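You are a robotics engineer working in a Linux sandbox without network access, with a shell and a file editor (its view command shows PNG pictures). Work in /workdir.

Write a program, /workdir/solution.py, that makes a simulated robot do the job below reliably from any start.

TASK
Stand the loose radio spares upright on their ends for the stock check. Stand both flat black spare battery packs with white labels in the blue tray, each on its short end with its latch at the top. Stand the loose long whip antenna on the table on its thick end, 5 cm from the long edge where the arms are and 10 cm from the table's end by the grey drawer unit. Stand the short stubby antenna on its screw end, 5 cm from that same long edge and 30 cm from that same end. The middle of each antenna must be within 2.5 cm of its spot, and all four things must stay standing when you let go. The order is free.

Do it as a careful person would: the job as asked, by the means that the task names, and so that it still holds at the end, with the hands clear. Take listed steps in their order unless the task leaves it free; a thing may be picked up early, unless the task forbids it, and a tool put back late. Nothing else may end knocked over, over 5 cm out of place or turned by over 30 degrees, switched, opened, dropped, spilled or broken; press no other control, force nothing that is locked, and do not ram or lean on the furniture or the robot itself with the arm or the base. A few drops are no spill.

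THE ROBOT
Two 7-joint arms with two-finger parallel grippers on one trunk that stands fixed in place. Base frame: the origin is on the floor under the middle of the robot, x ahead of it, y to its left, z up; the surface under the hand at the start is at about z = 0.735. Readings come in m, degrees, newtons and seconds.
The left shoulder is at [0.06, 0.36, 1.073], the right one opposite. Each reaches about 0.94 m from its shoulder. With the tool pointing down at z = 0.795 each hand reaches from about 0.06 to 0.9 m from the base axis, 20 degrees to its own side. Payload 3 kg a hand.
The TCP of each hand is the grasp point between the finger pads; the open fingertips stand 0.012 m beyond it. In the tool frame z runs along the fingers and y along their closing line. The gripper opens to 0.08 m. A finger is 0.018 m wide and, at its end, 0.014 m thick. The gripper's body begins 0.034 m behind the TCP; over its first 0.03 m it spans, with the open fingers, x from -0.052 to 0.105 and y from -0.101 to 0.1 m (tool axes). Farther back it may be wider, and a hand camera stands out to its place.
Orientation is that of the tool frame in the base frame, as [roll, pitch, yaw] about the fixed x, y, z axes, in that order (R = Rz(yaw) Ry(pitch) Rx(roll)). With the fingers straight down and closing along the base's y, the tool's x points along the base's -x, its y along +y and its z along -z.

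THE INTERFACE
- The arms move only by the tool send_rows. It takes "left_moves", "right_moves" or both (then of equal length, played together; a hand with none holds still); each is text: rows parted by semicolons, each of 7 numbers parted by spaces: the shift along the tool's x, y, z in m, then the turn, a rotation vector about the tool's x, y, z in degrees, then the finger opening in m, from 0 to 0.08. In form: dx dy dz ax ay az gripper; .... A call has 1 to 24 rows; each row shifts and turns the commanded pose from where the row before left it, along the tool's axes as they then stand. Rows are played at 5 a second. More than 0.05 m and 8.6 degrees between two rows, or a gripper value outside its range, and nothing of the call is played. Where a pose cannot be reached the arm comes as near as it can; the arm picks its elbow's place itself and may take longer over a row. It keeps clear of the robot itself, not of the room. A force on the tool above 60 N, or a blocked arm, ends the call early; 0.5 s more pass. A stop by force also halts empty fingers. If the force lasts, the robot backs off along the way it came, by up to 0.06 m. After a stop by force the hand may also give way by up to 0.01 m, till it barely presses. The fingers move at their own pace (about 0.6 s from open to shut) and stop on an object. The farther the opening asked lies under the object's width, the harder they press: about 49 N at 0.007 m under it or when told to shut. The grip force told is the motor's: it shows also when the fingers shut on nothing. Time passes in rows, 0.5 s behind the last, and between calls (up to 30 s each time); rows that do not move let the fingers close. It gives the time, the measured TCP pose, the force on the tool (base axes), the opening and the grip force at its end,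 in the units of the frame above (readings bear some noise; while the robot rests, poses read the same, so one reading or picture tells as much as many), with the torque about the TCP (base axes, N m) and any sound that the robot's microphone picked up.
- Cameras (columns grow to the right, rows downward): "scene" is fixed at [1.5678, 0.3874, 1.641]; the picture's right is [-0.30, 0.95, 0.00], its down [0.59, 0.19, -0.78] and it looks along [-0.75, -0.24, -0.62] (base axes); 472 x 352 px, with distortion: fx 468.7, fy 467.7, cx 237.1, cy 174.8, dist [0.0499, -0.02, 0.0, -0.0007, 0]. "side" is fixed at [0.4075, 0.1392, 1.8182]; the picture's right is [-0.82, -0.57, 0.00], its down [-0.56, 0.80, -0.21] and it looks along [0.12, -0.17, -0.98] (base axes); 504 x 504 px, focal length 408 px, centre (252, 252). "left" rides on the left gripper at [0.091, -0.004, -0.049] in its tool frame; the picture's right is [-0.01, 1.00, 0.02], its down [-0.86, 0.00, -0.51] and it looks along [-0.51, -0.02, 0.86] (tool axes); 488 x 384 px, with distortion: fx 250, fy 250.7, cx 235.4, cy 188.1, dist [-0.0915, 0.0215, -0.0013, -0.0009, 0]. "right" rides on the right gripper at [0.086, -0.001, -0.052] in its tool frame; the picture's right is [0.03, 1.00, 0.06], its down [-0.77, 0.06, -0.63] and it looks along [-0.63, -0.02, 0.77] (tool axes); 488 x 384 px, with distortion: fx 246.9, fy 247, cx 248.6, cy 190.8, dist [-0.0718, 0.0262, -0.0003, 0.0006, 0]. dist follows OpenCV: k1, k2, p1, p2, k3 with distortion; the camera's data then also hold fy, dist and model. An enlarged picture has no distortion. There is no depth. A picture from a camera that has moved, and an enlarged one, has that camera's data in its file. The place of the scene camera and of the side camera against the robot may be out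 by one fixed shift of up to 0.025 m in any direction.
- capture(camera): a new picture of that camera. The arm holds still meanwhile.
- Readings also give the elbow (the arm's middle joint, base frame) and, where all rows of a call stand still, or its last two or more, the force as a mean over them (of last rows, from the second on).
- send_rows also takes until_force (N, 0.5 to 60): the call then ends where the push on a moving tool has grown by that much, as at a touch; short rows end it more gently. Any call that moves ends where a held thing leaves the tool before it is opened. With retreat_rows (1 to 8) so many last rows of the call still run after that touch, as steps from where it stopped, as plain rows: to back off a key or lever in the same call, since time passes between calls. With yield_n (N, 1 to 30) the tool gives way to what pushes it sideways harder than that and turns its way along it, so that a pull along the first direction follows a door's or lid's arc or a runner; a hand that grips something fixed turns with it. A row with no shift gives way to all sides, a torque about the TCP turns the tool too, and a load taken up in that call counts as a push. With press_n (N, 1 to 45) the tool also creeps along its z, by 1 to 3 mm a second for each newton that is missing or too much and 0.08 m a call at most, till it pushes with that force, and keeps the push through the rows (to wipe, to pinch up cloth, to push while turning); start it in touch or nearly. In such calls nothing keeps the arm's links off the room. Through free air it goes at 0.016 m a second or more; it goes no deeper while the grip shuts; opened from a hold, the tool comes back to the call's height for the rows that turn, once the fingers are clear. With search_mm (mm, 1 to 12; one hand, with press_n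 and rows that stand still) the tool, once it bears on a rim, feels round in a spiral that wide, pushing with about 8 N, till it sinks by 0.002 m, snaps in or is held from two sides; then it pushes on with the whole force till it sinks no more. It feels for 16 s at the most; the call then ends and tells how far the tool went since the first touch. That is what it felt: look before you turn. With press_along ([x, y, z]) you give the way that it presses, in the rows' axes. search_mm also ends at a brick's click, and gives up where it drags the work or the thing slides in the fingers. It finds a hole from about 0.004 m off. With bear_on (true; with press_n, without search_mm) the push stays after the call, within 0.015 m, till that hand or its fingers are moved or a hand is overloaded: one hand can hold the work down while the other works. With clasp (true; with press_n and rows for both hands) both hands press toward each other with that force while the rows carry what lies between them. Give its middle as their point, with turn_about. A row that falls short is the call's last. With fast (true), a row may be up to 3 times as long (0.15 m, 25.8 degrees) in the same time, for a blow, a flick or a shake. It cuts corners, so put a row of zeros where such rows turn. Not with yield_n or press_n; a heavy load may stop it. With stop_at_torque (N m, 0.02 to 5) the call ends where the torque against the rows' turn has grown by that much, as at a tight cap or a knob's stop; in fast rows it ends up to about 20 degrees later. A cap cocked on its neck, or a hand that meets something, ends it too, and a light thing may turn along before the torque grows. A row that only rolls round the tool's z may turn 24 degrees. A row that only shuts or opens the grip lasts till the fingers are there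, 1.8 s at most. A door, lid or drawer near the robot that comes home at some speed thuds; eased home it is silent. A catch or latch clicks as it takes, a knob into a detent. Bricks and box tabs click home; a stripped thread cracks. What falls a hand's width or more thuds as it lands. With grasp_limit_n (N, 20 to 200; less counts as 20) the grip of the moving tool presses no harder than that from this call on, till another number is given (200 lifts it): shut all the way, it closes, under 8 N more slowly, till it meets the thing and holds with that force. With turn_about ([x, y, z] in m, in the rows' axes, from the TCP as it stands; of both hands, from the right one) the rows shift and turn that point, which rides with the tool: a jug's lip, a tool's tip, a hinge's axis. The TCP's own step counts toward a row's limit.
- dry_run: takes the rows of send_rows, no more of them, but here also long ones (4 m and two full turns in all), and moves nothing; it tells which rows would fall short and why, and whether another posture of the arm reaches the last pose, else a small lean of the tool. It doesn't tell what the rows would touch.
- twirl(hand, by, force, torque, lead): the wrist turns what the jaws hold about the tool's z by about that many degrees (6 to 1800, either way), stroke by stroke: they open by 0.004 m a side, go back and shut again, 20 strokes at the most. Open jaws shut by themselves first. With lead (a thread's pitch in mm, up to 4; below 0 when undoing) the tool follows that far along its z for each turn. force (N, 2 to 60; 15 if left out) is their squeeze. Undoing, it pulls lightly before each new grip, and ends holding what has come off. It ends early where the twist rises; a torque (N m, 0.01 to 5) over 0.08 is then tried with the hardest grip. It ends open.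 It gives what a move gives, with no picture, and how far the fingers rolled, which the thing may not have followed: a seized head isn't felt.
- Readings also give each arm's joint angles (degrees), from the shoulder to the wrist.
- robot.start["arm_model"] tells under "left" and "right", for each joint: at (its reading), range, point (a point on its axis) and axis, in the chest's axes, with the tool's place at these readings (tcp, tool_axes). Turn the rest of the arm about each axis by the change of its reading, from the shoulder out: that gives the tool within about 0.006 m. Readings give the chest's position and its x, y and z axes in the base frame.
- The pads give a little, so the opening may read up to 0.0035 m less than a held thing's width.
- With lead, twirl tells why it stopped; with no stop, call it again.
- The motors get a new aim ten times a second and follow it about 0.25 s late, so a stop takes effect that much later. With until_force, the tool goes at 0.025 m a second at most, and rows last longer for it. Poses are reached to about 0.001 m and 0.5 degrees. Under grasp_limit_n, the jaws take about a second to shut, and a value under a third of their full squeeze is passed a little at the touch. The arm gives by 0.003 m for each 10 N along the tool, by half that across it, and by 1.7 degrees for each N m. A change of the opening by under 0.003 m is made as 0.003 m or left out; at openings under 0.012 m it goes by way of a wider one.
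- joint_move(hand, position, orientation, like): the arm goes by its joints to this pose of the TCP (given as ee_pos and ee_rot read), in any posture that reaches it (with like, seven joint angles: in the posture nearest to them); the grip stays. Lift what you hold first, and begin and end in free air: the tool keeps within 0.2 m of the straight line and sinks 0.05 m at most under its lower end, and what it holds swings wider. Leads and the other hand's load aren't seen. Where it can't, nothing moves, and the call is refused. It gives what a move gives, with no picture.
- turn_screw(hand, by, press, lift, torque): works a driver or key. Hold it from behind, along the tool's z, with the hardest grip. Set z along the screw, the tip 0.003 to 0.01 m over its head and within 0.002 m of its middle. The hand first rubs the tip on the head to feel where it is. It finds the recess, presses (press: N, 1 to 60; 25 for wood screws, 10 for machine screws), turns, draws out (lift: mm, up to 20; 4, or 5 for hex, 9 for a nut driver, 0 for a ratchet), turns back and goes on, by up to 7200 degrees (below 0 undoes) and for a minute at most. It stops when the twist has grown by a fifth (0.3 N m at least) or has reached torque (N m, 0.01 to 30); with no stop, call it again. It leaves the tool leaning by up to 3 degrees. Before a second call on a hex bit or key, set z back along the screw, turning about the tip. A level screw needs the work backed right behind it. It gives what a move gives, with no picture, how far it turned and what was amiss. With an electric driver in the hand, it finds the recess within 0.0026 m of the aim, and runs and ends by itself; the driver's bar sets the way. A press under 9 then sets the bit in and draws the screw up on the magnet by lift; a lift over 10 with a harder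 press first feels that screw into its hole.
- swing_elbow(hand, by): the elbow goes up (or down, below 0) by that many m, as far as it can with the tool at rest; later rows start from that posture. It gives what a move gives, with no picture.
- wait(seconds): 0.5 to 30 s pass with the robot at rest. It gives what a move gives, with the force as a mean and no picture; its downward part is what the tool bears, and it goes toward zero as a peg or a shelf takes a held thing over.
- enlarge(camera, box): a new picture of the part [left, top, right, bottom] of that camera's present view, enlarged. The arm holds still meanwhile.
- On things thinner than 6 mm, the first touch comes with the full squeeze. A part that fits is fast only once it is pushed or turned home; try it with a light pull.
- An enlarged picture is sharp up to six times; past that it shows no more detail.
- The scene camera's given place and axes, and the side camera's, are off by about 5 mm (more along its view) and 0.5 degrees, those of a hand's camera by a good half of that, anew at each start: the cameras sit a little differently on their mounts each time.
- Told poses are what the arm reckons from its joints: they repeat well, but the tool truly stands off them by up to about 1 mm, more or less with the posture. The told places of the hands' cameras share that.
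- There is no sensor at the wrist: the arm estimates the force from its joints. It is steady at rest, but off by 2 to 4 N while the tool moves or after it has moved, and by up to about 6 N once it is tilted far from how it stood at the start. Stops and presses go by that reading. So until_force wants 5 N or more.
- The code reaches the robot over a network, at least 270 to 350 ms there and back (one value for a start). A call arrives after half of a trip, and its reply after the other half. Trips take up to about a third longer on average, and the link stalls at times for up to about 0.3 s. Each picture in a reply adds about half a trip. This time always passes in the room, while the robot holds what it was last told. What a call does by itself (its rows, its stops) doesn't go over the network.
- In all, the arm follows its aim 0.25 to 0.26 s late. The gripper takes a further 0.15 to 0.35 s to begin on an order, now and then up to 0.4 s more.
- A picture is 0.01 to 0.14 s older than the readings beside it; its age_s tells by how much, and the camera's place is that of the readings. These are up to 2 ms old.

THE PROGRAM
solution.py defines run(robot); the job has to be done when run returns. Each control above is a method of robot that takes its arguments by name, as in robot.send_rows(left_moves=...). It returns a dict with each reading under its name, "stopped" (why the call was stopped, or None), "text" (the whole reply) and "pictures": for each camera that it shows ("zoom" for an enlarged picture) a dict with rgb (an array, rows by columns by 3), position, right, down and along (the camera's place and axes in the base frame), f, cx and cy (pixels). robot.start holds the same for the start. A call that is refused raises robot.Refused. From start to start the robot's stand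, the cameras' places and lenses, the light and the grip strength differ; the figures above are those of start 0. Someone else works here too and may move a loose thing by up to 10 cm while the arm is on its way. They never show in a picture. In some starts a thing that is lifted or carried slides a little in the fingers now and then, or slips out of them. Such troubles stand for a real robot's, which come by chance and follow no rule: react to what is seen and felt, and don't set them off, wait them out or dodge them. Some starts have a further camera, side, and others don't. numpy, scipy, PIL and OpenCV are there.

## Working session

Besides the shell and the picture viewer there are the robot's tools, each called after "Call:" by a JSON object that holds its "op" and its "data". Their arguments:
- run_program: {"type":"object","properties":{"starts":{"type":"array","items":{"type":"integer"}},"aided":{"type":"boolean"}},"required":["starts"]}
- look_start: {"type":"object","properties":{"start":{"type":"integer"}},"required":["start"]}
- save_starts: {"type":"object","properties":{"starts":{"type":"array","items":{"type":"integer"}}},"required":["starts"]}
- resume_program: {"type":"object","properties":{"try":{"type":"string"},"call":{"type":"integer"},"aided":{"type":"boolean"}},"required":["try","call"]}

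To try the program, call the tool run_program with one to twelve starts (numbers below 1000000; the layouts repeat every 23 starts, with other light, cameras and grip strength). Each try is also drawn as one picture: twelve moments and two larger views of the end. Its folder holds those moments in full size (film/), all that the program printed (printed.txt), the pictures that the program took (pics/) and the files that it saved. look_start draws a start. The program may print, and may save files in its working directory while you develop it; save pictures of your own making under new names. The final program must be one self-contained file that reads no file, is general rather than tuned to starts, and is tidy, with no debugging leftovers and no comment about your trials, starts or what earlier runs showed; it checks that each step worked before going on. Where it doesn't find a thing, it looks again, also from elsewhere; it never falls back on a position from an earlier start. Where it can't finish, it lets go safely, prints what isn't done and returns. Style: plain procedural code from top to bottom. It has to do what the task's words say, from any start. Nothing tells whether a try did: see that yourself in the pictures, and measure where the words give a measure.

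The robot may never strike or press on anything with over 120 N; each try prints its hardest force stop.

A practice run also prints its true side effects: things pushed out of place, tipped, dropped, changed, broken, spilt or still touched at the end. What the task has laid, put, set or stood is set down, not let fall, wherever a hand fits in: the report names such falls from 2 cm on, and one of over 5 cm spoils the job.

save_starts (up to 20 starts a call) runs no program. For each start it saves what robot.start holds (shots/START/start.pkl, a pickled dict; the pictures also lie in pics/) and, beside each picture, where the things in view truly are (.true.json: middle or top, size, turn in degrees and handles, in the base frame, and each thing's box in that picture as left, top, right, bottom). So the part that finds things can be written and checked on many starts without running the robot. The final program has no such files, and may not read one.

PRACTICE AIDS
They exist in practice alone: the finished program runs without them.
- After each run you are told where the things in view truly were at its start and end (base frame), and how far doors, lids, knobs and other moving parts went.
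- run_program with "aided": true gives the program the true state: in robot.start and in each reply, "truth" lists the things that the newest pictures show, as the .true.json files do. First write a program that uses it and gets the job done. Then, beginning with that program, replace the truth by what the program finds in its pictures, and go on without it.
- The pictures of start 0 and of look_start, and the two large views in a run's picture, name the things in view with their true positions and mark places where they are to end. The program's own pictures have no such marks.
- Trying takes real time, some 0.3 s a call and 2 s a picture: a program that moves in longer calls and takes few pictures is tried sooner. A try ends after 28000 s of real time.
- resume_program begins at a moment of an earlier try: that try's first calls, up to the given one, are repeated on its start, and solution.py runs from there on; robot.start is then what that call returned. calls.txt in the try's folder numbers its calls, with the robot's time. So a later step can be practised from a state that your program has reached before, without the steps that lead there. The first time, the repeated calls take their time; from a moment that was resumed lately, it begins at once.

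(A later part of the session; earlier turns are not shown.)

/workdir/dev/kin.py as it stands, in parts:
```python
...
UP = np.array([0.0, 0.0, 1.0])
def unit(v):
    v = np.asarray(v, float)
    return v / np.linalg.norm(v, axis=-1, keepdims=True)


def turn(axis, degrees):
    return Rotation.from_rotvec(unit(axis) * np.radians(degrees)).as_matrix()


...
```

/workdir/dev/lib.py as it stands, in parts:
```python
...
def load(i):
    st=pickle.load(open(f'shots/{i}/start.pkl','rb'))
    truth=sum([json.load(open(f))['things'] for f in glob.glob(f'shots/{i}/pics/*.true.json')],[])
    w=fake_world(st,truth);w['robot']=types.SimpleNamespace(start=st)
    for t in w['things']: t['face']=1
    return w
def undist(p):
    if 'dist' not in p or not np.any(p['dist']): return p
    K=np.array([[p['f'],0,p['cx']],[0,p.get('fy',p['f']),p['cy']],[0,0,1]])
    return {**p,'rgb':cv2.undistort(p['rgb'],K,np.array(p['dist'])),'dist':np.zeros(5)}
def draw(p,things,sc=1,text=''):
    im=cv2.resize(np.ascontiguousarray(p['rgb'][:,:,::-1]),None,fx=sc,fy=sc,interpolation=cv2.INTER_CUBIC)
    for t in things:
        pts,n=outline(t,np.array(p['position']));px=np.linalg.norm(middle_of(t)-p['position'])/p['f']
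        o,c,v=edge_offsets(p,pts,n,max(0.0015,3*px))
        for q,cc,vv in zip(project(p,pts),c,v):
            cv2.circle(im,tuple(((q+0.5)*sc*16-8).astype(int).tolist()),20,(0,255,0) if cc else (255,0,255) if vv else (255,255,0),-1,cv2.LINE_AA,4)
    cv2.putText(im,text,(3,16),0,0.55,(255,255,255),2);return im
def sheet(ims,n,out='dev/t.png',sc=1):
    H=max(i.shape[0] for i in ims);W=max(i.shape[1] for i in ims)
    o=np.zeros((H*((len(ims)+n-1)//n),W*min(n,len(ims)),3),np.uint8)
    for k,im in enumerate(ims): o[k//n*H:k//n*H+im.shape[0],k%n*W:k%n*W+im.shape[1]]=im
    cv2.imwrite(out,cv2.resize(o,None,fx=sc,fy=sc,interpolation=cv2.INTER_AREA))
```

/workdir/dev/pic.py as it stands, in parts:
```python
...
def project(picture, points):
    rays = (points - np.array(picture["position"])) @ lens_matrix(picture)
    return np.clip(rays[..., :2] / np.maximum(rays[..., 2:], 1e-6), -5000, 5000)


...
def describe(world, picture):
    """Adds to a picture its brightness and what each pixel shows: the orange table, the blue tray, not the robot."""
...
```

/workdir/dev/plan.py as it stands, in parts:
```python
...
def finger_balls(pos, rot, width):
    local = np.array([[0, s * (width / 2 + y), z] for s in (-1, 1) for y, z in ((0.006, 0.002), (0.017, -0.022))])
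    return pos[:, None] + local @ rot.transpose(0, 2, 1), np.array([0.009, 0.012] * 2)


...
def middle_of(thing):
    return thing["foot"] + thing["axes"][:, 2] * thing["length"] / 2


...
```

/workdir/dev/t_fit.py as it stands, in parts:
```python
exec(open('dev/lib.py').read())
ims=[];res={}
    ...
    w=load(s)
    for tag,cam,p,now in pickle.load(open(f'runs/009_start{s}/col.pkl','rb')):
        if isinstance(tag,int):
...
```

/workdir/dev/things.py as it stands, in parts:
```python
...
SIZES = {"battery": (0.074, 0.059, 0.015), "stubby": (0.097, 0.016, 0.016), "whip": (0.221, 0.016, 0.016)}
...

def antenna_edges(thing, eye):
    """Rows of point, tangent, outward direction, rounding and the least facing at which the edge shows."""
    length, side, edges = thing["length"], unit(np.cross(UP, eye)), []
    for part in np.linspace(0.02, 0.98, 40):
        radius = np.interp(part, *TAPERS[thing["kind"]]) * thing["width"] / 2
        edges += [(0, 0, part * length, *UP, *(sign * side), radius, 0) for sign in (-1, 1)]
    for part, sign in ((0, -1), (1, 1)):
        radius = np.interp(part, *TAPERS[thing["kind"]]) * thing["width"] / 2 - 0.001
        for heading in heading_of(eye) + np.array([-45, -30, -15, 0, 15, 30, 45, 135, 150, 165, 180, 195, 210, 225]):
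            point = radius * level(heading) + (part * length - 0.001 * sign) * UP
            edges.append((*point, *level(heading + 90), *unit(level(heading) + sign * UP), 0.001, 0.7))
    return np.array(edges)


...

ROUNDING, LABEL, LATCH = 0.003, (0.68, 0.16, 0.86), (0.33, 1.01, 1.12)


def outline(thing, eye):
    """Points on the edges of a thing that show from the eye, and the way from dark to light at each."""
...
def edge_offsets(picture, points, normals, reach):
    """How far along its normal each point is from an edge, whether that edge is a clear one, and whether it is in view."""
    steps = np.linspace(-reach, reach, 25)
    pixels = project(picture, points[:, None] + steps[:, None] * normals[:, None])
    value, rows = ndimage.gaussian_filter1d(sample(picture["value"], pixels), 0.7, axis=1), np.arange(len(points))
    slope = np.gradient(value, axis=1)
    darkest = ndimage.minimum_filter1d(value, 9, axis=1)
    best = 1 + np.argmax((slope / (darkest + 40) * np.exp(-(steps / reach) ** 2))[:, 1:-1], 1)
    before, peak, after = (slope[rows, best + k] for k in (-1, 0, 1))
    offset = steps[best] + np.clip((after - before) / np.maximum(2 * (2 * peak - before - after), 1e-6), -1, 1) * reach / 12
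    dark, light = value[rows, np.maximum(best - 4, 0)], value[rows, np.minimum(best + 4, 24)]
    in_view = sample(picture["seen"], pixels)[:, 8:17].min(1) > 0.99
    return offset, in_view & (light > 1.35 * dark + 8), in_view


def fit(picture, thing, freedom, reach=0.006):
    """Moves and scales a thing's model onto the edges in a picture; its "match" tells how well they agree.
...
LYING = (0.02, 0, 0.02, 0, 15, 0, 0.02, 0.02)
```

View /workdir/dev/t.png

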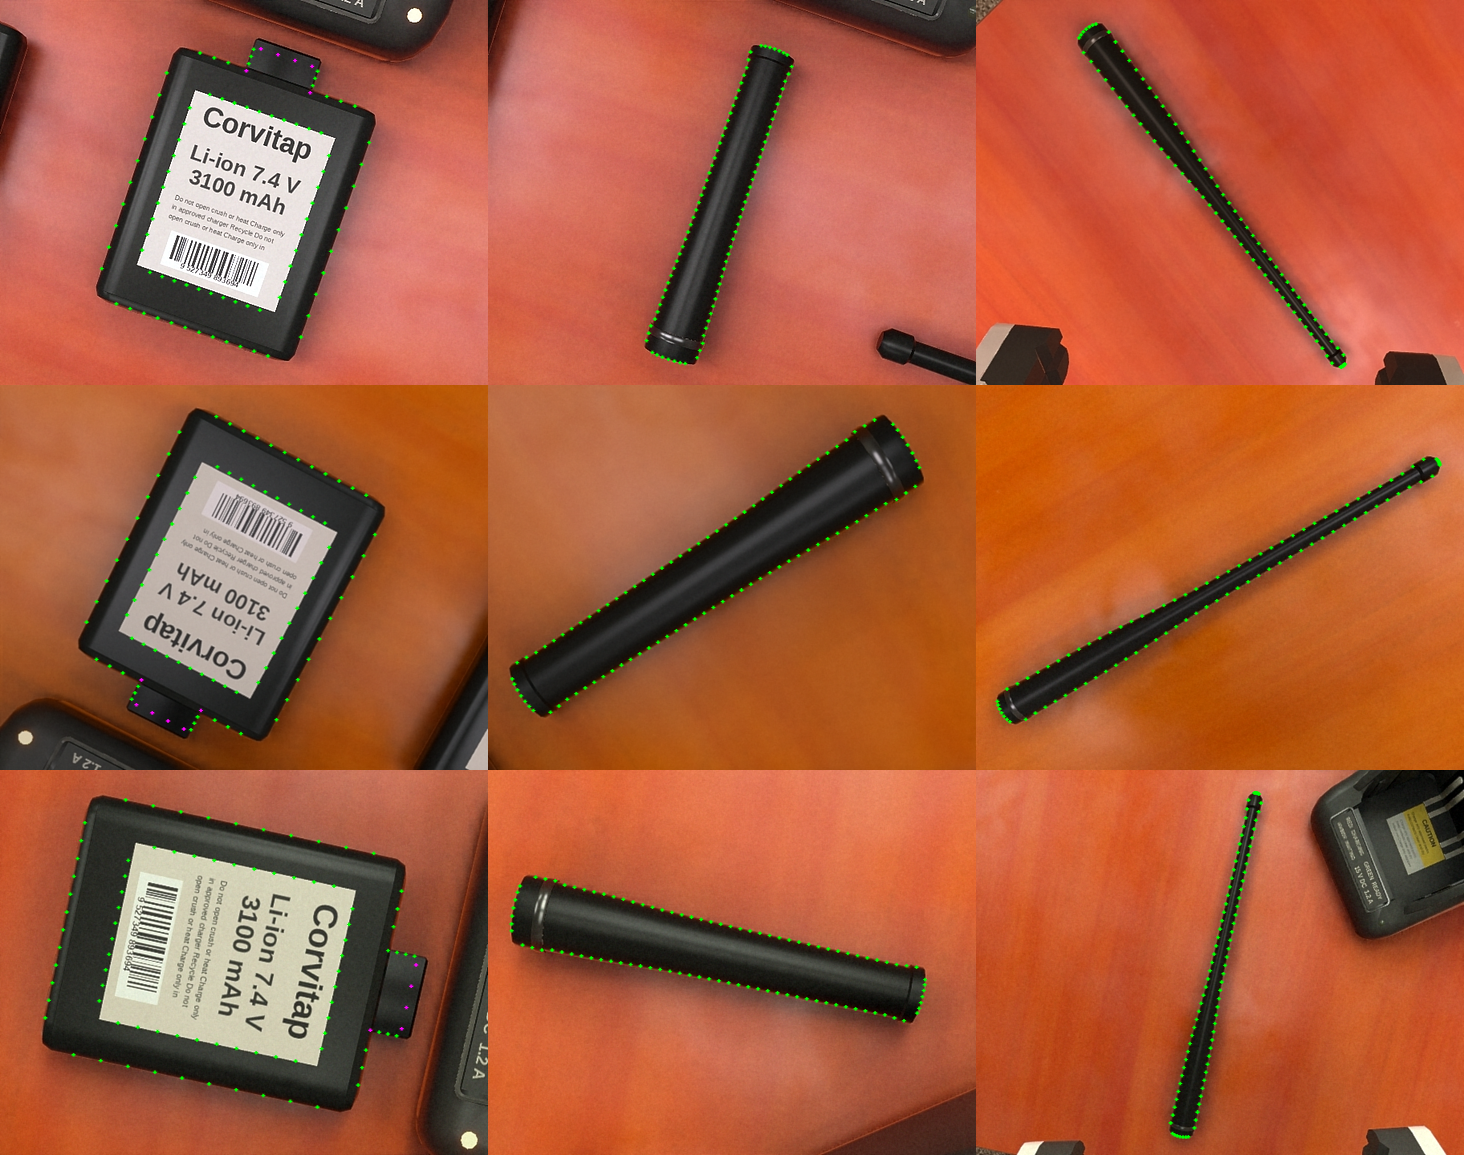

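```bash
cd /workdir && cat > dev/t_cal.py <<'E'
exec(open('dev/lib.py').read())
R={'stubby':[],'whip':[]}
ts=np.round(np.r_[0.005:0.1:0.01,0.1:0.95:0.05,0.93:1:0.01],3);ts.sort()
for s in (0,1,22):
    w=load(s)
    for tag,cam,p,now in pickle.load(open(f'runs/009_start{s}/col.pkl','rb')):
        if isinstance(tag,int):
            w['now']=now;p=describe(w,undist(p));t0=w['things'][tag]
            t=fit(p,t0,LYING,0.01);t=fit(p,t,LYING);t=fit(p,t,LYING)
            eye=np.array(p['position'])
            print(t['kind'],'%.4f %.4f'%(t['length'],t['width']),'%.2f'%t['match'])
            if t['kind']=='battery':
                pts,n=outline(t,eye);o,c,v=edge_offsets(p,pts,n,0.003)
                loc=(pts+o[:,None]*n-t['foot'])@t['axes'];nl=n@t['axes'];l0=(pts-t['foot'])@t['axes']
                g={}
                for a,b,cc,l in zip(loc,nl,c,l0):
                    k=0 if abs(b[0])>0.7 else 2
                    if cc: g.setdefault((k,round(l[k]/(t['width']/2 if k==0 else t['length']),2)),[]).append(a[k]/(t['width']/2 if k==0 else t['length']))
                print({(k[0],float(k[1])):round(float(np.median(v)),3) for k,v in g.items()})
            else:
                z=t['axes'][:,2];side=unit(np.cross(z,eye-t['foot']));core=t['foot']+np.outer(ts*t['length'],z);r=np.interp(ts,*TAPERS[t['kind']])*t['width']/2
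                d=sum(r+edge_offsets(p,core+sg*r[:,None]*side,np.tile(sg*side,(len(ts),1)),0.002)[0] for sg in(-1,1))
                R[t['kind']].append(d/t0['width'])
for k in R:
    print(k,' '.join(f'{a}:{b:.3f}' for a,b in zip(ts,np.mean(R[k],0))),'sd',np.std(R[k],0).mean())
E
python3 dev/t_cal.py; python3 - <<'E'
import json,glob
for i in range(0,40,3):
    T=sum([json.load(open(f))['things'] for f in glob.glob(f'/workdir/shots/{i}/pics/*.true.json')],[])
    print(i,{t['name'][:7]:t['size'] for t in T if t['name'] in('spare battery','whip antenna','stubby antenna','long table front strip')})
E
```

```text
battery 0.0718 0.0579 0.85
{(2, 0.0): -0.001, (2, 1.0): 1.001, (0, -1.0): -0.998, (0, 1.0): 0.995, (0, 0.33): 0.345, (0, -0.33): -0.339, (2, 1.12): 1.155, (0, 0.68): 0.683, (0, -0.68): -0.681, (2, 0.86): 0.858, (2, 0.16): 0.171}
stubby 0.0926 0.0161 0.99
whip 0.2198 0.0162 0.98
battery 0.0725 0.0584 0.85
{(2, 0.0): -0.002, (2, 1.0): 1.001, (0, -1.0): -0.994, (0, 1.0): 0.997, (0, 0.33): 0.336, (0, -0.33): -0.345, (2, 1.12): 1.154, (0, 0.68): 0.684, (0, -0.68): -0.685, (2, 0.86): 0.859, (2, 0.16): 0.17}
stubby 0.0934 0.0162 0.99
whip 0.2149 0.0160 0.98
battery 0.0738 0.0594 0.85
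{(2, 0.0): -0.001, (2, 1.0): 1.002, (0, -1.0): -0.997, (0, 1.0): 0.993, (0, 0.33): 0.345, (0, -0.33): -0.339, (2, 1.12): 1.154, (0, 0.68): 0.685, (0, -0.68): -0.683, (2, 0.86): 0.859, (2, 0.16): 0.17}
stubby 0.0952 0.0164 0.99
whip 0.2221 0.0162 0.98
stubby 0.005:0.992 0.015:1.002 0.025:0.996 0.035:0.988 0.045:0.993 0.055:1.029 0.065:1.034 0.075:1.003 0.085:0.954 0.095:0.946 0.1:0.944 0.15:0.933 0.2:0.921 0.25:0.893 0.3:0.864 0.35:0.834 0.4:0.817 0.45:0.805 0.5:0.797 0.55:0.789 0.6:0.783 0.65:0.776 0.7:0.768 0.75:0.761 0.8:0.753 0.85:0.745 0.9:0.735 0.93:0.729 0.94:0.727 0.95:0.724 0.96:0.719 0.97:0.801 0.98:0.801 0.99:0.804 sd 0.004982978830548454
whip 0.005:0.971 0.015:0.995 0.025:1.023 0.035:0.977 0.045:0.970 0.055:0.970 0.065:0.966 0.075:0.962 0.085:0.962 0.095:0.955 0.1:0.955 0.15:0.930 0.2:0.902 0.25:0.853 0.3:0.793 0.35:0.710 0.4:0.638 0.45:0.564 0.5:0.534 0.55:0.516 0.6:0.486 0.65:0.473 0.7:0.463 0.75:0.447 0.8:0.439 0.85:0.432 0.9:0.421 0.93:0.415 0.94:0.415 0.95:0.407 0.96:0.551 0.97:0.552 0.98:0.542 0.99:0.522 sd 0.008934490363423649
0 {'whip an': [0.016, 0.016, 0.221], 'long ta': [1.28, 0.24], 'stubby ': [0.016, 0.016, 0.097], 'spare b': [0.059, 0.015, 0.074]}
3 {'whip an': [0.016, 0.016, 0.216], 'long ta': [1.247, 0.234], 'stubby ': [0.016, 0.016, 0.095], 'spare b': [0.058, 0.014, 0.072]}
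6 {'whip an': [0.016, 0.016, 0.221], 'long ta': [1.28, 0.24], 'stubby ': [0.016, 0.016, 0.097], 'spare b': [0.059, 0.015, 0.074]}
9 {'whip an': [0.017, 0.017, 0.225], 'long ta': [1.303, 0.244], 'stubby ': [0.017, 0.017, 0.098], 'spare b': [0.06, 0.015, 0.075]}
12 {'whip an': [0.016, 0.016, 0.217], 'long ta': [1.251, 0.235], 'stubby ': [0.016, 0.016, 0.095], 'spare b': [0.058, 0.014, 0.072]}
15 {'whip an': [0.017, 0.017, 0.224], 'long ta': [1.28, 0.24], 'stubby ': [0.017, 0.017, 0.098], 'spare b': [0.06, 0.015, 0.075]}
18 {'whip an': [0.016, 0.016, 0.221], 'long ta': [1.28, 0.24], 'stubby ': [0.016, 0.016, 0.097], 'spare b': [0.059, 0.015, 0.074]}
21 {'whip an': [0.017, 0.017, 0.227], 'long ta': [1.312, 0.246], 'stubby ': [0.017, 0.017, 0.099], 'spare b': [0.061, 0.015, 0.076]}
24 {'whip an': [0.016, 0.016, 0.22], 'long ta': [1.28, 0.24], 'stubby ': [0.016, 0.016, 0.096], 'spare b': [0.059, 0.015, 0.073]}
27 {'whip an': [0.016, 0.016, 0.216], 'long ta': [1.247, 0.234], 'stubby ': [0.016, 0.016, 0.095], 'spare b': [0.058, 0.014, 0.072]}
30 {'whip an': [0.016, 0.016, 0.217], 'long ta': [1.251, 0.235], 'stubby ': [0.016, 0.016, 0.095], 'spare b': [0.058, 0.014, 0.072]}
33 {'whip an': [0.016, 0.016, 0.217], 'long ta': [1.253, 0.235], 'stubby ': [0.016, 0.016, 0.095], 'spare b': [0.058, 0.015, 0.073]}
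36 {'whip an': [0.016, 0.016, 0.218], 'long ta': [1.258, 0.236], 'stubby ': [0.016, 0.016, 0.095], 'spare b': [0.058, 0.015, 0.073]}
39 {'whip an': [0.017, 0.017, 0.226], 'long ta': [1.303, 0.244], 'stubby ': [0.017, 0.017, 0.099], 'spare b': [0.061, 0.015, 0.076]}
```

```bash
cd /workdir && python3 - <<'E'
s=open('dev/things.py').read()
a=s.index('SIZES =');b=s.index('def antenna_edges')
s=s[:a]+'''SIZES = {"battery": (0.0725, 0.0585, 0.0148), "stubby": (0.0935, 0.0162, 0.0162), "whip": (0.218, 0.0162, 0.0162)}
TAPERS = {"stubby": ([0, 0.045, 0.055, 0.07, 0.085, 0.2, 0.35, 0.45, 0.96, 0.97, 1],
                     [0.99, 0.99, 1.025, 1.025, 0.945, 0.915, 0.83, 0.8, 0.717, 0.796, 0.796]),
          "whip": ([0, 0.015, 0.025, 0.035, 0.1, 0.2, 0.3, 0.45, 0.6, 0.75, 0.95, 0.96, 0.985, 1],
                   [0.99, 0.99, 1.02, 0.97, 0.95, 0.9, 0.79, 0.56, 0.485, 0.445, 0.405, 0.547, 0.54, 0.35])}
ROUNDING, LABEL, LATCH = 0.003, (0.686, 0.171, 0.858), (0.342, 1.03, 1.153)


'''+s[b:]
s=s.replace("ROUNDING, LABEL, LATCH = 0.003, (0.68, 0.16, 0.86), (0.33, 1.01, 1.12)\n\n\n","")
s=s.replace('np.linspace(0.02, 0.98, 40)','np.linspace(0.01, 0.985, 46)')
s+='''HELD = (0.002, 0.006, 0.02, 15, 3, 2, 0, 0)


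def shifted(thing, by, degrees=0.0, about=0.5):
    """The thing shifted along its own axes and turned about its own x, at that part of its length."""
    axes, pivot = thing["axes"] @ turn([1, 0, 0], degrees), about * thing["length"]
    return {**thing, "axes": axes, "foot": thing["foot"] + thing["axes"] @ (by + pivot * UP) - pivot * axes[:, 2]}
'''
open('dev/things.py','w').write(s)
E
cat > dev/t_held.py <<'E'
exec(open('dev/lib.py').read())
ims=[]
def desc(p,pos,rot,width):
    p=undist(p);rgb=cv2.GaussianBlur(p['rgb'].astype(np.float32),(0,0),0.6)
    mask=np.zeros(rgb.shape[:2],np.uint8);ang=np.linspace(0,2*np.pi,16)[:,None]
    c,r=finger_balls(pos[None],rot[None],width)
    for ce,ra in zip(c[0],r+0.004):
        ray=ce-p['position'];a=unit(np.cross(ray,p['down']));cv2.fillPoly(mask,[project(p,ce+ra*(np.cos(ang)*a+np.sin(ang)*unit(np.cross(ray,a)))).astype(np.int32)],1)
    return {**p,'value':rgb.max(2),'seen':(1-mask).astype(np.float32)}
for s in (0,1,2,12):
    L=pickle.load(open(f'runs/008_start{s}/snaps.pkl','rb'))
    for k,(tag,hand,th,pos,rot,a,b,tr) in enumerate(L):
        if tag not in('grasp','above','down'): continue
        p=desc(a,pos,rot,0.059 if th['kind']=='battery' else 0.011)
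        tt=min(tr,key=lambda t:np.linalg.norm(t['centre']-pos)) if tr else None
        ih=rot.T@(tt['centre']-pos) if tt else np.zeros(3)
        if tag=='grasp':
            th=dict(th,face=1,**dict(zip(('length','width','thickness'),SIZES[th['kind']])))
            t=fit(p,th,LYING,0.008);t=fit(p,t,LYING,0.003);r=fit(p,t,HELD,0.003);r=fit(p,r,HELD,0.003)
            ref=(rot.T@(r['foot']-pos),rot.T@r['axes']);ih0=ih
            print(s,k,th['kind'],'grasp m %.2f %.2f'%(t['match'],r['match']),np.degrees(Rotation.from_matrix(t['axes'].T@r['axes']).as_rotvec()).round(1),(1000*t['axes'].T@(middle_of(r)-middle_of(t))).round(1),tt and tt['tilt'])
        else:
            g=dict(r,foot=pos+rot@ref[0],axes=rot@ref[1])
            f=max((fit(p,shifted(g,z*UP),HELD) for z in(0,-0.007,0.007,-0.014,0.014)),key=lambda f:f['match']);f=fit(p,f,HELD,0.003)
            print('      ',tag,'m %.2f'%f['match'],np.degrees(Rotation.from_matrix(g['axes'].T@f['axes']).as_rotvec()).round(1),(1000*g['axes'].T@(middle_of(f)-middle_of(g))).round(1),'true',(1000*ref[1].T@(ih-ih0)).round(),tt and tt['tilt'])
            if np.linalg.norm(ih-ih0)>0.004 and np.linalg.norm(ih-ih0)<0.025: ims.append(draw(p,[f],1,f'{s} {k}'))
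sheet(ims[:8],4,sc=0.8)
E
python3 dev/t_held.py
```

```text
0 1 battery grasp m 0.63 0.63 [ 0.3 -0.1 -0.4] [ 0.1  0.1 -0.5] 90
       above m 0.18 [-2.4 -1.3 -0.2] [ -2.  -10.8  11. ] true [ 13. -22.  39.] 90
0 5 battery grasp m 0.70 0.70 [ 0.1 -0.  -0.3] [ 0.   0.  -0.1] 90
       above m 0.62 [0.3 0.  0. ] [0.1 0.4 0.1] true [-0.  1. -0.] 90
       down m 0.78 [ 0.3 -0.2 -0.3] [-0.  -0.3 -0.1] true [-1.  0.  0.] 90
0 10 battery grasp m 0.93 0.95 [-0.7 -0.1 -0.8] [-0.  0.  0.] 90
       above m 0.95 [0.8 0.2 0.4] [0.1 0.3 0.6] true [ 1. -0.  0.] 1
       down m 0.77 [0.3 0.1 0.2] [0.3 0.3 0.2] true [ 0.  0. -1.] 0
0 15 stubby grasp m 0.65 0.60 [-0.5 -0.1  0. ] [-0.   0.3  0. ] 91
       above m 0.72 [-0.7 -0.   0. ] [0.3 1.  0.7] true [ 0.  2. -0.] 90
       down m 0.75 [0.7 0.1 0. ] [0.5 0.1 0.5] true [ 0.  2. -1.] 90
0 20 stubby grasp m 0.93 0.92 [1.3 0.3 0. ] [0.  0.1 0.2] 91
0 23 stubby grasp m 0.98 0.98 [-0.6  0.   0. ] [ 0. -0. -0.] 91
       above m 0.96 [ 3.3  2.  -0.1] [-0.4 -0.   0.4] true [1. 1. 1.] 5
       down m 0.96 [ 2.1  2.  -0.1] [-0.6 -0.1  0.4] true [ 0. -0.  1.] 5
0 28 whip grasp m 0.72 0.72 [0. 0. 0.] [-0.  0. -0.] 91
       above m 0.79 [0.3 0.2 0. ] [ 0.2 -0.1  7. ] true [ 1.  0. -1.] 1
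       down m 0.78 [ 0.2  0.2 -0. ] [-0.3  0.1 14. ] true [ 0. -1. -0.] 1
1 1 battery grasp m 0.71 0.72 [ 0.3  0.  -0.2] [-0.   0.2 -0.4] 90
       above m 0.69 [ 0.2 -0.2  0.1] [-0.3 -0.2 -0.2] true [ 1. -0.  0.] 90
       down m 0.75 [ 0.  -0.2 -0. ] [-0.3 -0.2  0.2] true [ 1. -0.  1.] 90
1 6 battery grasp m 0.95 0.95 [ 0.2  0.  -0.1] [-0.  0.  0.] 90
       above m 0.95 [-0.3 -0.1  0. ] [-0.1  0.2 -0.4] true [ 1.  1. -1.] 0
       down m 0.91 [-1.4  0.3  0.3] [-0.3 -0.3 -0.1] true [-0.  0. -0.] 0
1 11 battery grasp m 0.08 0.13 [-5.5  0.9  0.7] [ 1.1  5.  -0.6] 90
1 14 battery grasp m 0.75 0.76 [ 0.6 -0.2  0.4] [ 0.   0.3 -0.4] 90
       above m 0.73 [-0.2 -0.  -0.2] [-0.3 -0.2  0.7] true [ 0.  1. -1.] 90
       down m 0.76 [-0.3 -0.3 -0.3] [-0.4  0.1 -0.3] true [ 0. -0.  0.] 90
1 19 battery grasp m 0.96 0.96 [-0.4 -0.   0.3] [-0. -0. -0.] 90
       above m 0.92 [ 0.3 -0.   0.1] [ 0.3  0.4 -0.2] true [1. 1. 0.] 0
       down m 0.93 [ 0.  -0.   0.1] [ 0.3  0.  -0.3] true [1. 0. 0.] 0
1 25 stubby grasp m 0.81 0.77 [-0.2 -0.   0. ] [-0.   0.   0.1] 91
       above m 0.87 [-1.6 -0.1  0. ] [-0.3 -0.4  0.1] true [ 1. -0. -0.] 92
       down m 0.84 [-1. -0.  0.] [-0.2 -0.6  0.7] true [ 1.  0. -0.] 92
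1 30 stubby grasp m 0.98 0.98 [ 1.8 -0.   0. ] [0.  0.1 0.4] 91
       above m 0.95 [ 2.2 -0.1  0. ] [-0.   0.1  0.6] true [ 0. -1. -0.] 2
       down m 0.98 [ 0.9 -0.1  0. ] [ 0.3 -0.2  0.1] true [ 0. -0. -0.] 2
1 35 whip grasp m 0.91 0.93 [ 0.1 -0.   0. ] [-0.1  0.   0.1] 91
       above m 0.91 [-0.9  0.3  0. ] [ 0.1 -0.  -1.1] true [ 0. -0. -0.] 1
       down m 0.86 [ 3.1  0.4 -0. ] [ 0.  -0.   2.3] true [-1.  0.  1.] 1
2 1 battery grasp m 0.72 0.72 [ 0.2 -0.   0. ] [-0.   0.1 -0.3] 90
       above m 0.62 [-0.1  0.1  0. ] [-0.3  0.2  0.4] true [ 0. -1.  1.] 90
       down m 0.63 [ 0.1  0.  -0.1] [-0.1  0.  -0.1] true [-0. -0.  1.] 90
2 6 battery grasp m 0.93 0.93 [ 0.   0.  -0.4] [0. 0. 0.] 90
       above m 0.18 [-4.  -6.1 -0.8] [  1.8  15.2 -20.8] true [ 17. -40. -48.] 90
2 10 battery grasp m 0.91 0.90 [-0.4 -0.  -0. ] [0.  0.2 0.3] 90
       above m 0.92 [0.  0.  0.1] [0.3 0.2 0.1] true [ 0. -1. -0.] 90
       down m 0.90 [0.1 0.  0. ] [-0.2  0.2  0.3] true [-0.  0. -0.] 90
2 15 battery grasp m 0.93 0.93 [-0.3  0.  -0.5] [ 0. -0. -0.] 90
       above m 0.20 [-22.8   0.3   1.3] [ 1.9 -1.3  5.2] true [ 20. -39. -62.] 90
2 19 battery grasp m 0.93 0.93 [ 0.   0.  -0.2] [-0.  0.  0.] 90
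       above m 0.95 [ 0.2 -0.   0. ] [0.1 0.  0.3] true [-0.  0.  0.] 1
       down m 0.95 [-0.   0.  -0.1] [ 0.2 -0.4 -0. ] true [ 0.  0. -1.] 0
2 24 battery grasp m 0.63 0.63 [0.1 0.  0.1] [ 0.   0.  -0.1] 90
       above m 0.60 [ 0.3 -0.1 -0. ] [-0.2 -0.1 -0.1] true [-1. -0.  0.] 90
       down m 0.63 [0.5 0.1 0. ] [-0.   0.2 -0.3] true [-1. -0.  0.] 90
2 29 battery grasp m 0.94 0.95 [ 0.   0.  -0.4] [0. 0. 0.] 90
       above m 0.92 [ 0.   0.2 -0.1] [-0.2 -0.2 -0.2] true [-0. -1.  1.] 0
       down m 0.86 [ 0.2  0.1 -0.1] [-0.  -0.2 -0. ] true [ 0. -0.  0.] 0
2 34 stubby grasp m 0.68 0.59 [-1.4  0.2 -0. ] [0.1 0.6 0.2] 91
       above m 0.49 [34.8  3.  -1. ] [  0.4  -4.2 -17.2] true [  3. -30.  25.] 91
2 38 stubby grasp m 0.94 0.94 [-2.9  0.2  0. ] [ 0.  -0.   0.1] 91
       above m 0.96 [ 8.6  0.2 -0. ] [ -0.    0.5 -17.6] true [ -0.   0. -18.] 4
       down m 0.96 [ 5.4 -0.1 -0. ] [  0.2  -2.5 -10.8] true [  0.  -2. -10.] 3
2 43 whip grasp m 0.56 0.60 [-0.1  0.1  0. ] [-0.1 -0.1 -0. ] 91
       above m 0.71 [-0.4  0.2 -0. ] [0.5 0.4 7. ] true [ 1.  0. -1.] 1
       down m 0.72 [-0.3  0.1 -0. ] [0. 0. 7.] true [ 0.  1. -1.] 1
12 1 battery grasp m 0.90 0.91 [-0.1 -0.1  0.3] [0.  0.1 0.1] 90
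       above m 0.89 [ 0.2 -0.  -0.1] [-0.1 -0.3  0. ] true [-1.  0. -0.] 91
       down m 0.92 [-0.2 -0.  -0.1] [-0.1  0.   0.2] true [-0. -1.  1.] 90
12 6 battery grasp m 0.93 0.93 [-0.4 -0.  -0. ] [-0.  0. -0.] 90
       above m 0.97 [-4.8 -0.4 -0.4] [-0.3 -1.4  0.2] true [-0. -1. -0.] 5
       down m 0.98 [-4.9 -0.4 -0.5] [-0.1 -2.1 -0.1] true [ 0. -2. -0.] 5
12 11 battery grasp m 0.62 0.61 [-0.4  0.1  0.3] [-0.2 -0.3  0.6] 90
       above m 0.64 [-0.6 -0.6 -0.6] [-2.7 -4.6  8.8] true [-0.  0. -0.] 90
       down m 0.70 [-1.2 -1.1 -0.8] [-3.2 -4.4  7.3] true [-0. -0.  0.] 90
12 16 battery grasp m 0.92 0.91 [-0.4 -0.   0.4] [ 0.  0. -0.] 90
       above m 0.95 [-0.3  0.6 -0.5] [-0.6  0.4  0.3] true [-1.  0.  0.] 1
       down m 0.96 [-0.4  0.  -0.3] [0.  0.2 0. ] true [-0. -0. -0.] 1
12 21 stubby grasp m 0.40 0.41 [ 0. -0.  0.] [-0.   0.1 -0. ] 91
       above m 0.48 [ 5.5 -6.2  0.6] [  0.5   2.4 -13.5] true [  7. -30.   8.] 91
12 25 stubby grasp m 0.42 0.43 [0.3 0.1 0. ] [ 0.  -0.  -0.1] 91
       above m 0.57 [ 5.4 -1.5 -0. ] [ 1.  -0.8 -2.7] true [-0.  0. -0.] 91
       down m 0.59 [ 6.1 -1.8 -0. ] [ 1.1  0.3 -3.3] true [0. 0. 0.] 91
12 30 stubby grasp m 0.27 0.34 [-2.2 -2.7  0. ] [ 1.7 -0.6  1.6] 91
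       above m 0.41 [3.8 1.8 0.1] [-1.2 -0.6 29.2] true [  6. -51. -21.] 91
12 34 stubby grasp m 0.66 0.62 [-0.   0.1 -0. ] [ 0.1  0.3 -0.2] 91
       above m 0.61 [-1.9  0.1 -0. ] [-0.4  0.2  1. ] true [1. 0. 0.] 91
       down m 0.60 [6.  0.5 0. ] [-0.6  1.1 -3.5] true [-0.  0.  0.] 91
12 39 stubby grasp m 0.24 0.23 [-4.3  2.7  0. ] [-2.4  2.2  9.1] 91
       above m 0.31 [-0.1  1.8  0. ] [ 1.6 -0.4  1.3] true [-0. -0.  0.] 55
12 43 stubby grasp m 0.43 0.43 [-0.4 -0.  -0. ] [ 0.   0.3 -0. ] 91
       above m 0.31 [-6.  -1.2 -0. ] [ 0.2  1.3 -9.2] true [  7. -30.   8.] 91
12 47 whip grasp m 0.88 0.87 [-2.   0.1 -0. ] [-0.  -0.  -1.3] 91
       above m 0.88 [ 1.4 -0.3 -0. ] [0.  0.  1.2] true [-0. -0.  0.] 1
       down m 0.90 [ 1.  -0.3  0. ] [-0.2  0.   1. ] true [-1.  0. -1.] 1
```

View /workdir/dev/t.png

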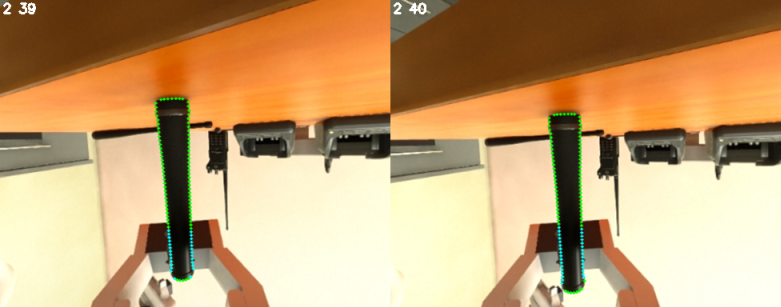

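```bash
cd /workdir && python3 - <<'E'
s=open('dev/things.py').read()
s=s.replace('''    slope = np.gradient(value, axis=1)
    darkest = ndimage.minimum_filter1d(value, 9, axis=1)
    best = 1 + np.argmax((slope / (darkest + 40) * np.exp(-(steps / reach) ** 2))[:, 1:-1], 1)
''','''    slope, value = np.gradient(value, axis=1), value ** (1 / GAMMA)
    darkest = ndimage.minimum_filter1d(value, 9, axis=1)
    best = 1 + np.argmax((slope / (darkest + 40) ** 2 * np.exp(-2 * (steps / reach) ** 2))[:, 1:-1], 1)
''')
s=s.replace("SIZES = {","GAMMA = float(__import__('os').environ.get('G',2.2))\nSIZES = {")
open('dev/things.py','w').write(s)
s=open('dev/t_held.py').read()
s=s.replace("'value':rgb.max(2)","'value':cv2.GaussianBlur(p['rgb'].max(2).astype(np.float32)**GAMMA,(0,0),0.6)")
s=s.replace("            ref=(rot.T","            if t['match']<0.7 and th['kind']!='battery': ims.append(draw(p,[t],1,f'{s} {k}'))\n            ref=(rot.T").replace("if np.linalg.norm(ih-ih0)>0.004 and","if 0 and")
s=s.replace("        if tag not in(","        if th['kind']=='battery' or tag not in(")
open('dev/t_held.py','w').write(s)
E
for g in 2.2 3; do G=$g python3 dev/t_held.py | grep -A2 -E "^(0 23|0 28|1 30|1 35|2 38|2 43|12 47)" | grep -v '^--'; echo; done
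```

```text
0 23 stubby grasp m 0.99 0.97 [-4.2 -0.3  0. ] [-0.1 -0.1 -0.3] 91
       above m 0.99 [ 8.9  2.1 -0.2] [-0.4  0.   0.7] true [1. 1. 1.] 5
       down m 0.98 [10.3  2.1 -0.2] [-0.6 -0.   0.5] true [ 0. -0.  1.] 5
0 28 whip grasp m 0.72 0.72 [0. 0. 0.] [-0.  0. -0.] 91
       above m 0.79 [0.3 0.3 0. ] [ 0.2 -0.1  7. ] true [ 1.  0. -1.] 1
       down m 0.81 [ 0.4  0.3 -0. ] [-0.5  0.2 -0. ] true [ 0. -1. -0.] 1
1 30 stubby grasp m 0.98 0.98 [ 1.8 -0.   0. ] [0.  0.1 0.3] 91
       above m 0.97 [ 2.8 -0.1  0. ] [-0.   0.1  0.6] true [ 0. -1. -0.] 2
       down m 0.98 [-2.5  0.1  0. ] [ 0.3 -0.5 -0.7] true [ 0. -0. -0.] 2
1 35 whip grasp m 0.94 0.94 [-0.7 -0.1  0. ] [-0.1 -0.  -0.6] 91
       above m 0.95 [-0.   0.3 -0. ] [ 0.2  0.  -0.4] true [ 0. -0. -0.] 1
       down m 0.90 [ 3.8  0.5 -0. ] [ 0.2 -0.   2.9] true [-1.  0.  1.] 1
2 38 stubby grasp m 0.95 0.96 [-2.6  0.1 -0. ] [ 0.  -0.   0.2] 91
       above m 0.98 [ 7.8  0.2 -0. ] [ -0.    0.3 -17.8] true [ -0.   0. -18.] 4
       down m 0.97 [ 6.5 -0.2  0. ] [  0.3  -1.6 -10.7] true [  0.  -2. -10.] 3
2 43 whip grasp m 0.57 0.57 [ 0. -0.  0.] [ 0.  0. -0.] 91
       above m 0.71 [-0.5  0.2 -0. ] [0.4 0.4 7. ] true [ 1.  0. -1.] 1
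       down m 0.71 [-0.5  0.2 -0. ] [-0.1 -0.1  7. ] true [ 0.  1. -1.] 1
12 47 whip grasp m 0.90 0.89 [-2.4  0.2  0. ] [ 0.1 -0.1 -1.6] 91
       above m 0.90 [ 0.7 -0.3 -0. ] [-0.   0.   0.8] true [-0. -0.  0.] 1
       down m 0.88 [ 2.4 -0.4  0. ] [-0.3  0.1  1.9] true [-1.  0. -1.] 1

0 23 stubby grasp m 0.99 0.96 [-6.2 -0.4  0. ] [-0.1 -0.2 -0.6] 91
       above m 0.97 [12.   2.2 -0.2] [-0.5  0.1  1. ] true [1. 1. 1.] 5
       down m 0.98 [12.2  2.2 -0.2] [-0.7  0.   0.9] true [ 0. -0.  1.] 5
0 28 whip grasp m 0.72 0.72 [ 0.  0. -0.] [-0.  0. -0.] 91
       above m 0.79 [0.3 0.3 0. ] [ 0.2 -0.1  7. ] true [ 1.  0. -1.] 1
       down m 0.81 [ 0.4  0.3 -0. ] [-0.5  0.2 -0. ] true [ 0. -1. -0.] 1
1 30 stubby grasp m 0.98 0.99 [ 1.6 -0.   0. ] [0.  0.  0.3] 91
       above m 0.96 [ 2.2 -0.1  0. ] [-0.   0.1  0.6] true [ 0. -1. -0.] 2
       down m 0.98 [ 1.3 -0.1 -0. ] [ 0.3 -0.3  0. ] true [ 0. -0. -0.] 2
1 35 whip grasp m 0.91 0.91 [ 0.2  0.  -0. ] [-0.   0.   0.1] 91
       above m 0.97 [-0.7  0.4  0. ] [ 0.3  0.  -0.9] true [ 0. -0. -0.] 1
       down m 0.86 [ 2.6  0.6 -0. ] [0.3 1.  2.5] true [-1.  0.  1.] 1
2 38 stubby grasp m 0.95 0.94 [-2.2  0.1 -0. ] [ 0.  -0.   0.1] 91
       above m 0.96 [ 7.4  0.1 -0. ] [ -0.    0.3 -17.8] true [ -0.  -0. -18.] 4
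       down m 0.96 [ 6.2 -0.2  0. ] [  0.2  -1.5 -10.7] true [  0.  -2. -10.] 3
2 43 whip grasp m 0.57 0.57 [-0.  0.  0.] [-0. -0. -0.] 91
       above m 0.71 [-0.6  0.2 -0. ] [0.4 0.4 7. ] true [ 1.  0. -1.] 1
       down m 0.71 [-0.4  0.2 -0. ] [-0.1 -0.   7. ] true [ 0.  1. -1.] 1
12 47 whip grasp m 0.90 0.89 [-2.4  0.2 -0. ] [ 0.1 -0.1 -1.6] 91
       above m 0.88 [ 1.6 -0.4 -0. ] [-0.   0.2  1.4] true [-0. -0.  0.] 1
       down m 0.90 [ 0.1 -0.4  0. ] [-0.2  0.1  0.4] true [-1.  0. -1.] 1
```

View /workdir/dev/t.png

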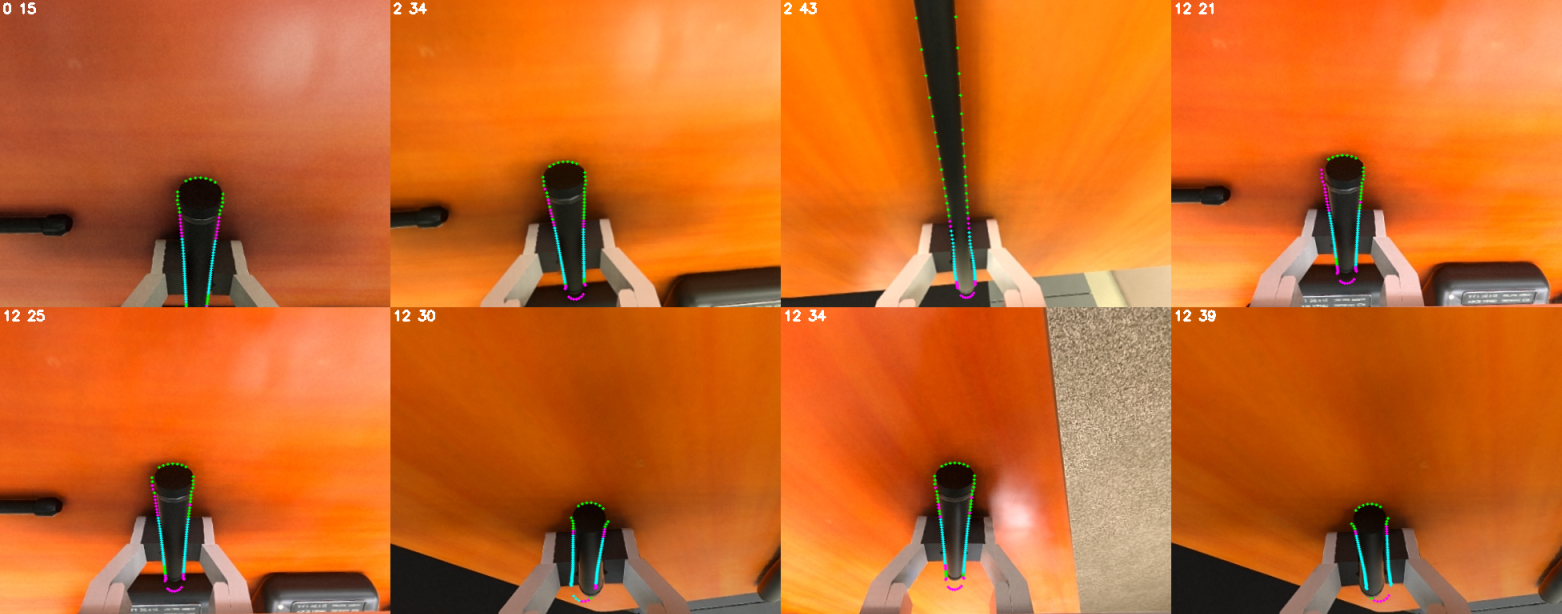

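```bash
cd /workdir && python3 - <<'E'
s=open('dev/things.py').read()
s=s.replace('''    slope, value = np.gradient(value, axis=1), value ** (1 / GAMMA)
    darkest = ndimage.minimum_filter1d(value, 9, axis=1)
    best = 1 + np.argmax((slope / (darkest + 40) ** 2 * np.exp(-2 * (steps / reach) ** 2))[:, 1:-1], 1)
''','''    slope, darkest = np.gradient(value, axis=1), ndimage.minimum_filter1d(value, 9, axis=1)
    best = 1 + np.argmax((slope / (darkest + 40) * np.exp(-(steps / reach) ** 2))[:, 1:-1], 1)
''')
s=s.replace("GAMMA = float(__import__('os').environ.get('G',2.2))\n","")
open('dev/things.py','w').write(s)
s=open('dev/t_held.py').read()
s=s.replace("'value':cv2.GaussianBlur(p['rgb'].max(2).astype(np.float32)**GAMMA,(0,0),0.6)","'value':rgb.max(2)")
open('dev/t_held.py','w').write(s)
E
awk '/MOVE stubby/{n++} n==2' runs/008_start2/log.txt | cut -c1-190 | head -44
```

```text
MOVE stubby left (0.55, 30, 1) -30 True cost 1.40 [ 64.  69. -50.  64.  35.  93. -30.]
park True
291.2 joint_move left [0.6429, 0.1024, 0.838] F[-0.5, -2.2, -2.6] w0.0796 g0.1 {} [-1. -0.  2.  0. -2. -0.  1.]
293.0 joint_move left [0.6019, -0.0089, 0.8193] F[-1.6, -1.2, -1.3] w0.0796 g0.1 {} [ 2.  2. -4. -0.  4.  1. -2.]
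go True
294.6 send_rows left [0.6029, -0.0083, 0.8196] F[-1.8, -0.8, -0.6] w0.0417 g0.2 {} 
   ## hover stubby antenna off [ 0. -0.  0.] tilt 91 yaw 176.0 inhand [-0.035 -0.001  0.07 ]
297.6 send_rows left [0.6015, -0.0093, 0.7531] F[-2.2, -1.8, -1.6] w0.0417 g0.1 {} 
300.6 send_rows left [0.6017, -0.0089, 0.7492] F[-1.9, -1.6, -0.9] w0.0417 g0.1 {'stopped': 'stopped in row 11 (left hand): the force on the tool changed'} 
301.7 send_rows left [0.6014, -0.0088, 0.7504] F[-2.5, -3.0, -1.1] w0.0417 g0.0 {} 
303.5 send_rows left [0.6014, -0.0088, 0.7505] F[-2.1, -2.2, -1.6] w0.0119 g56.4 {} 
   ## grasp stubby antenna off [-0.002  0.002  0.   ] tilt 91 yaw 42.0 inhand [0.002 0.    0.011]
310.3 send_rows left [0.4344, -0.0134, 0.8279] F[1.7, 0.4, -0.8] w0.0119 g56.2 {} 
311.4 send_rows left [0.4341, -0.0095, 0.8267] F[1.4, 1.5, 0.1] w0.0128 g0.7 {} 
313.0 send_rows left [0.4353, -0.0111, 0.808] F[1.8, 2.4, 31.7] w0.0111 g56.1 {} 
   ## above stubby antenna off [ 0.002 -0.004 -0.007] tilt 4 yaw -45.0 inhand [ 0.017 -0.     0.021]
317.7 send_rows left [0.4344, -0.01, 0.8011] F[0.9, 1.2, -2.0] w0.0111 g56.4 {'stopped': 'stopped in row 13 (left hand): the force on the tool changed'} 
319.2 send_rows left [0.4335, -0.0092, 0.8011] F[1.3, 0.5, -1.2] w0.0111 g56.0 {} 
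   ## down stubby antenna off [ 0.001 -0.003  0.002] tilt 3 yaw -45.0 inhand [0.009 0.001 0.018]
322.1 send_rows left [0.4335, -0.0093, 0.8012] F[2.4, 0.7, -0.6] w0.0201 g0.1 {} 
323.5 send_rows left [0.4335, -0.0092, 0.8012] F[2.3, 1.0, -0.5] w0.0422 g0.1 {} 
325.8 send_rows left [0.4245, 0.0413, 0.8476] F[2.4, 0.6, -1.3] w0.0422 g0.0 {} 
   ## left stubby antenna off [ 0.    -0.     0.001] tilt 0 yaw -45.0 inhand [0.026 0.001 0.084]
MOVE whip left (0.45, 12, -1) -60 True cost 2.12 [ 18.  58.  48.  92. -38.  48. -64.]
park True
329.8 joint_move left [0.3537, 0.0033, 0.8657] F[1.7, 0.0, -0.5] w0.0422 g0.0 {} [ 1. -0. -1.  0.  0.  0. -0.]
331.8 joint_move left [0.3456, -0.0465, 0.9259] F[0.6, 0.9, -0.6] w0.0422 g0.0 {} [-3. -0.  3.  0. -0.  0. -0.]
333.7 joint_move left [0.3375, -0.1615, 0.8568] F[-0.5, -0.4, -0.3] w0.0422 g0.0 {} [-1.  0.  1.  0. -1. -0.  0.]
335.7 joint_move left [0.4108, -0.2349, 0.8177] F[-0.6, -0.5, 0.0] w0.0422 g0.1 {} [-1.  1.  1. -0. -1.  1.  1.]
go True
336.9 send_rows left [0.4103, -0.235, 0.8184] F[-0.8, -0.6, -0.6] w0.0422 g0.0 {} 
   ## hover whip antenna off [ 0.     0.    -0.002] tilt 91 yaw -50.0 inhand [0.027 0.    0.074]
339.9 send_rows left [0.4098, -0.2349, 0.7522] F[-0.4, -0.1, -0.3] w0.0422 g0.1 {} 
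342.8 send_rows left [0.4106, -0.2349, 0.748] F[-0.3, 0.2, 0.5] w0.0422 g0.1 {'stopped': 'stopped in row 10 (left hand): the force on the tool changed'} 
343.9 send_rows left [0.4106, -0.2348, 0.7491] F[-0.4, -0.5, 0.1] w0.0422 g0.0 {} 
345.9 send_rows left [0.4107, -0.2348, 0.7491] F[-0.1, -0.4, -0.2] w0.0083 g55.6 {} 
   ## grasp whip antenna off [ 0.     0.    -0.002] tilt 91 yaw -50.0 inhand [0.012 0.    0.007]
352.7 send_rows left [0.2835, -0.1465, 0.8735] F[1.3, 2.1, 0.3] w0.0083 g56.0 {} 
353.8 send_rows left [0.2755, -0.1432, 0.8728] F[1.1, 2.1, -0.6] w0.0083 g55.4 {} 
355.5 send_rows left [0.2752, -0.1438, 0.842] F[1.7, 3.4, 0.2] w0.0083 g56.4 {} 
   ## above whip antenna off [ 0.002 -0.001 -0.001] tilt 1 yaw -129.0 inhand [ 0.012 -0.001  0.007]
360.0 send_rows left [0.275, -0.1433, 0.8354] F[0.2, 2.9, 1.3] w0.0083 g56.3 {'stopped': 'stopped in row 13 (left hand): the force on the tool changed'} 
361.5 send_rows left [0.275, -0.1433, 0.8354] F[0.1, 3.1, 1.6] w0.0083 g56.1 {} 
   ## down whip antenna off [ 0.001 -0.001  0.   ] tilt 1 yaw -129.0 inhand [ 0.011 -0.     0.006]
```

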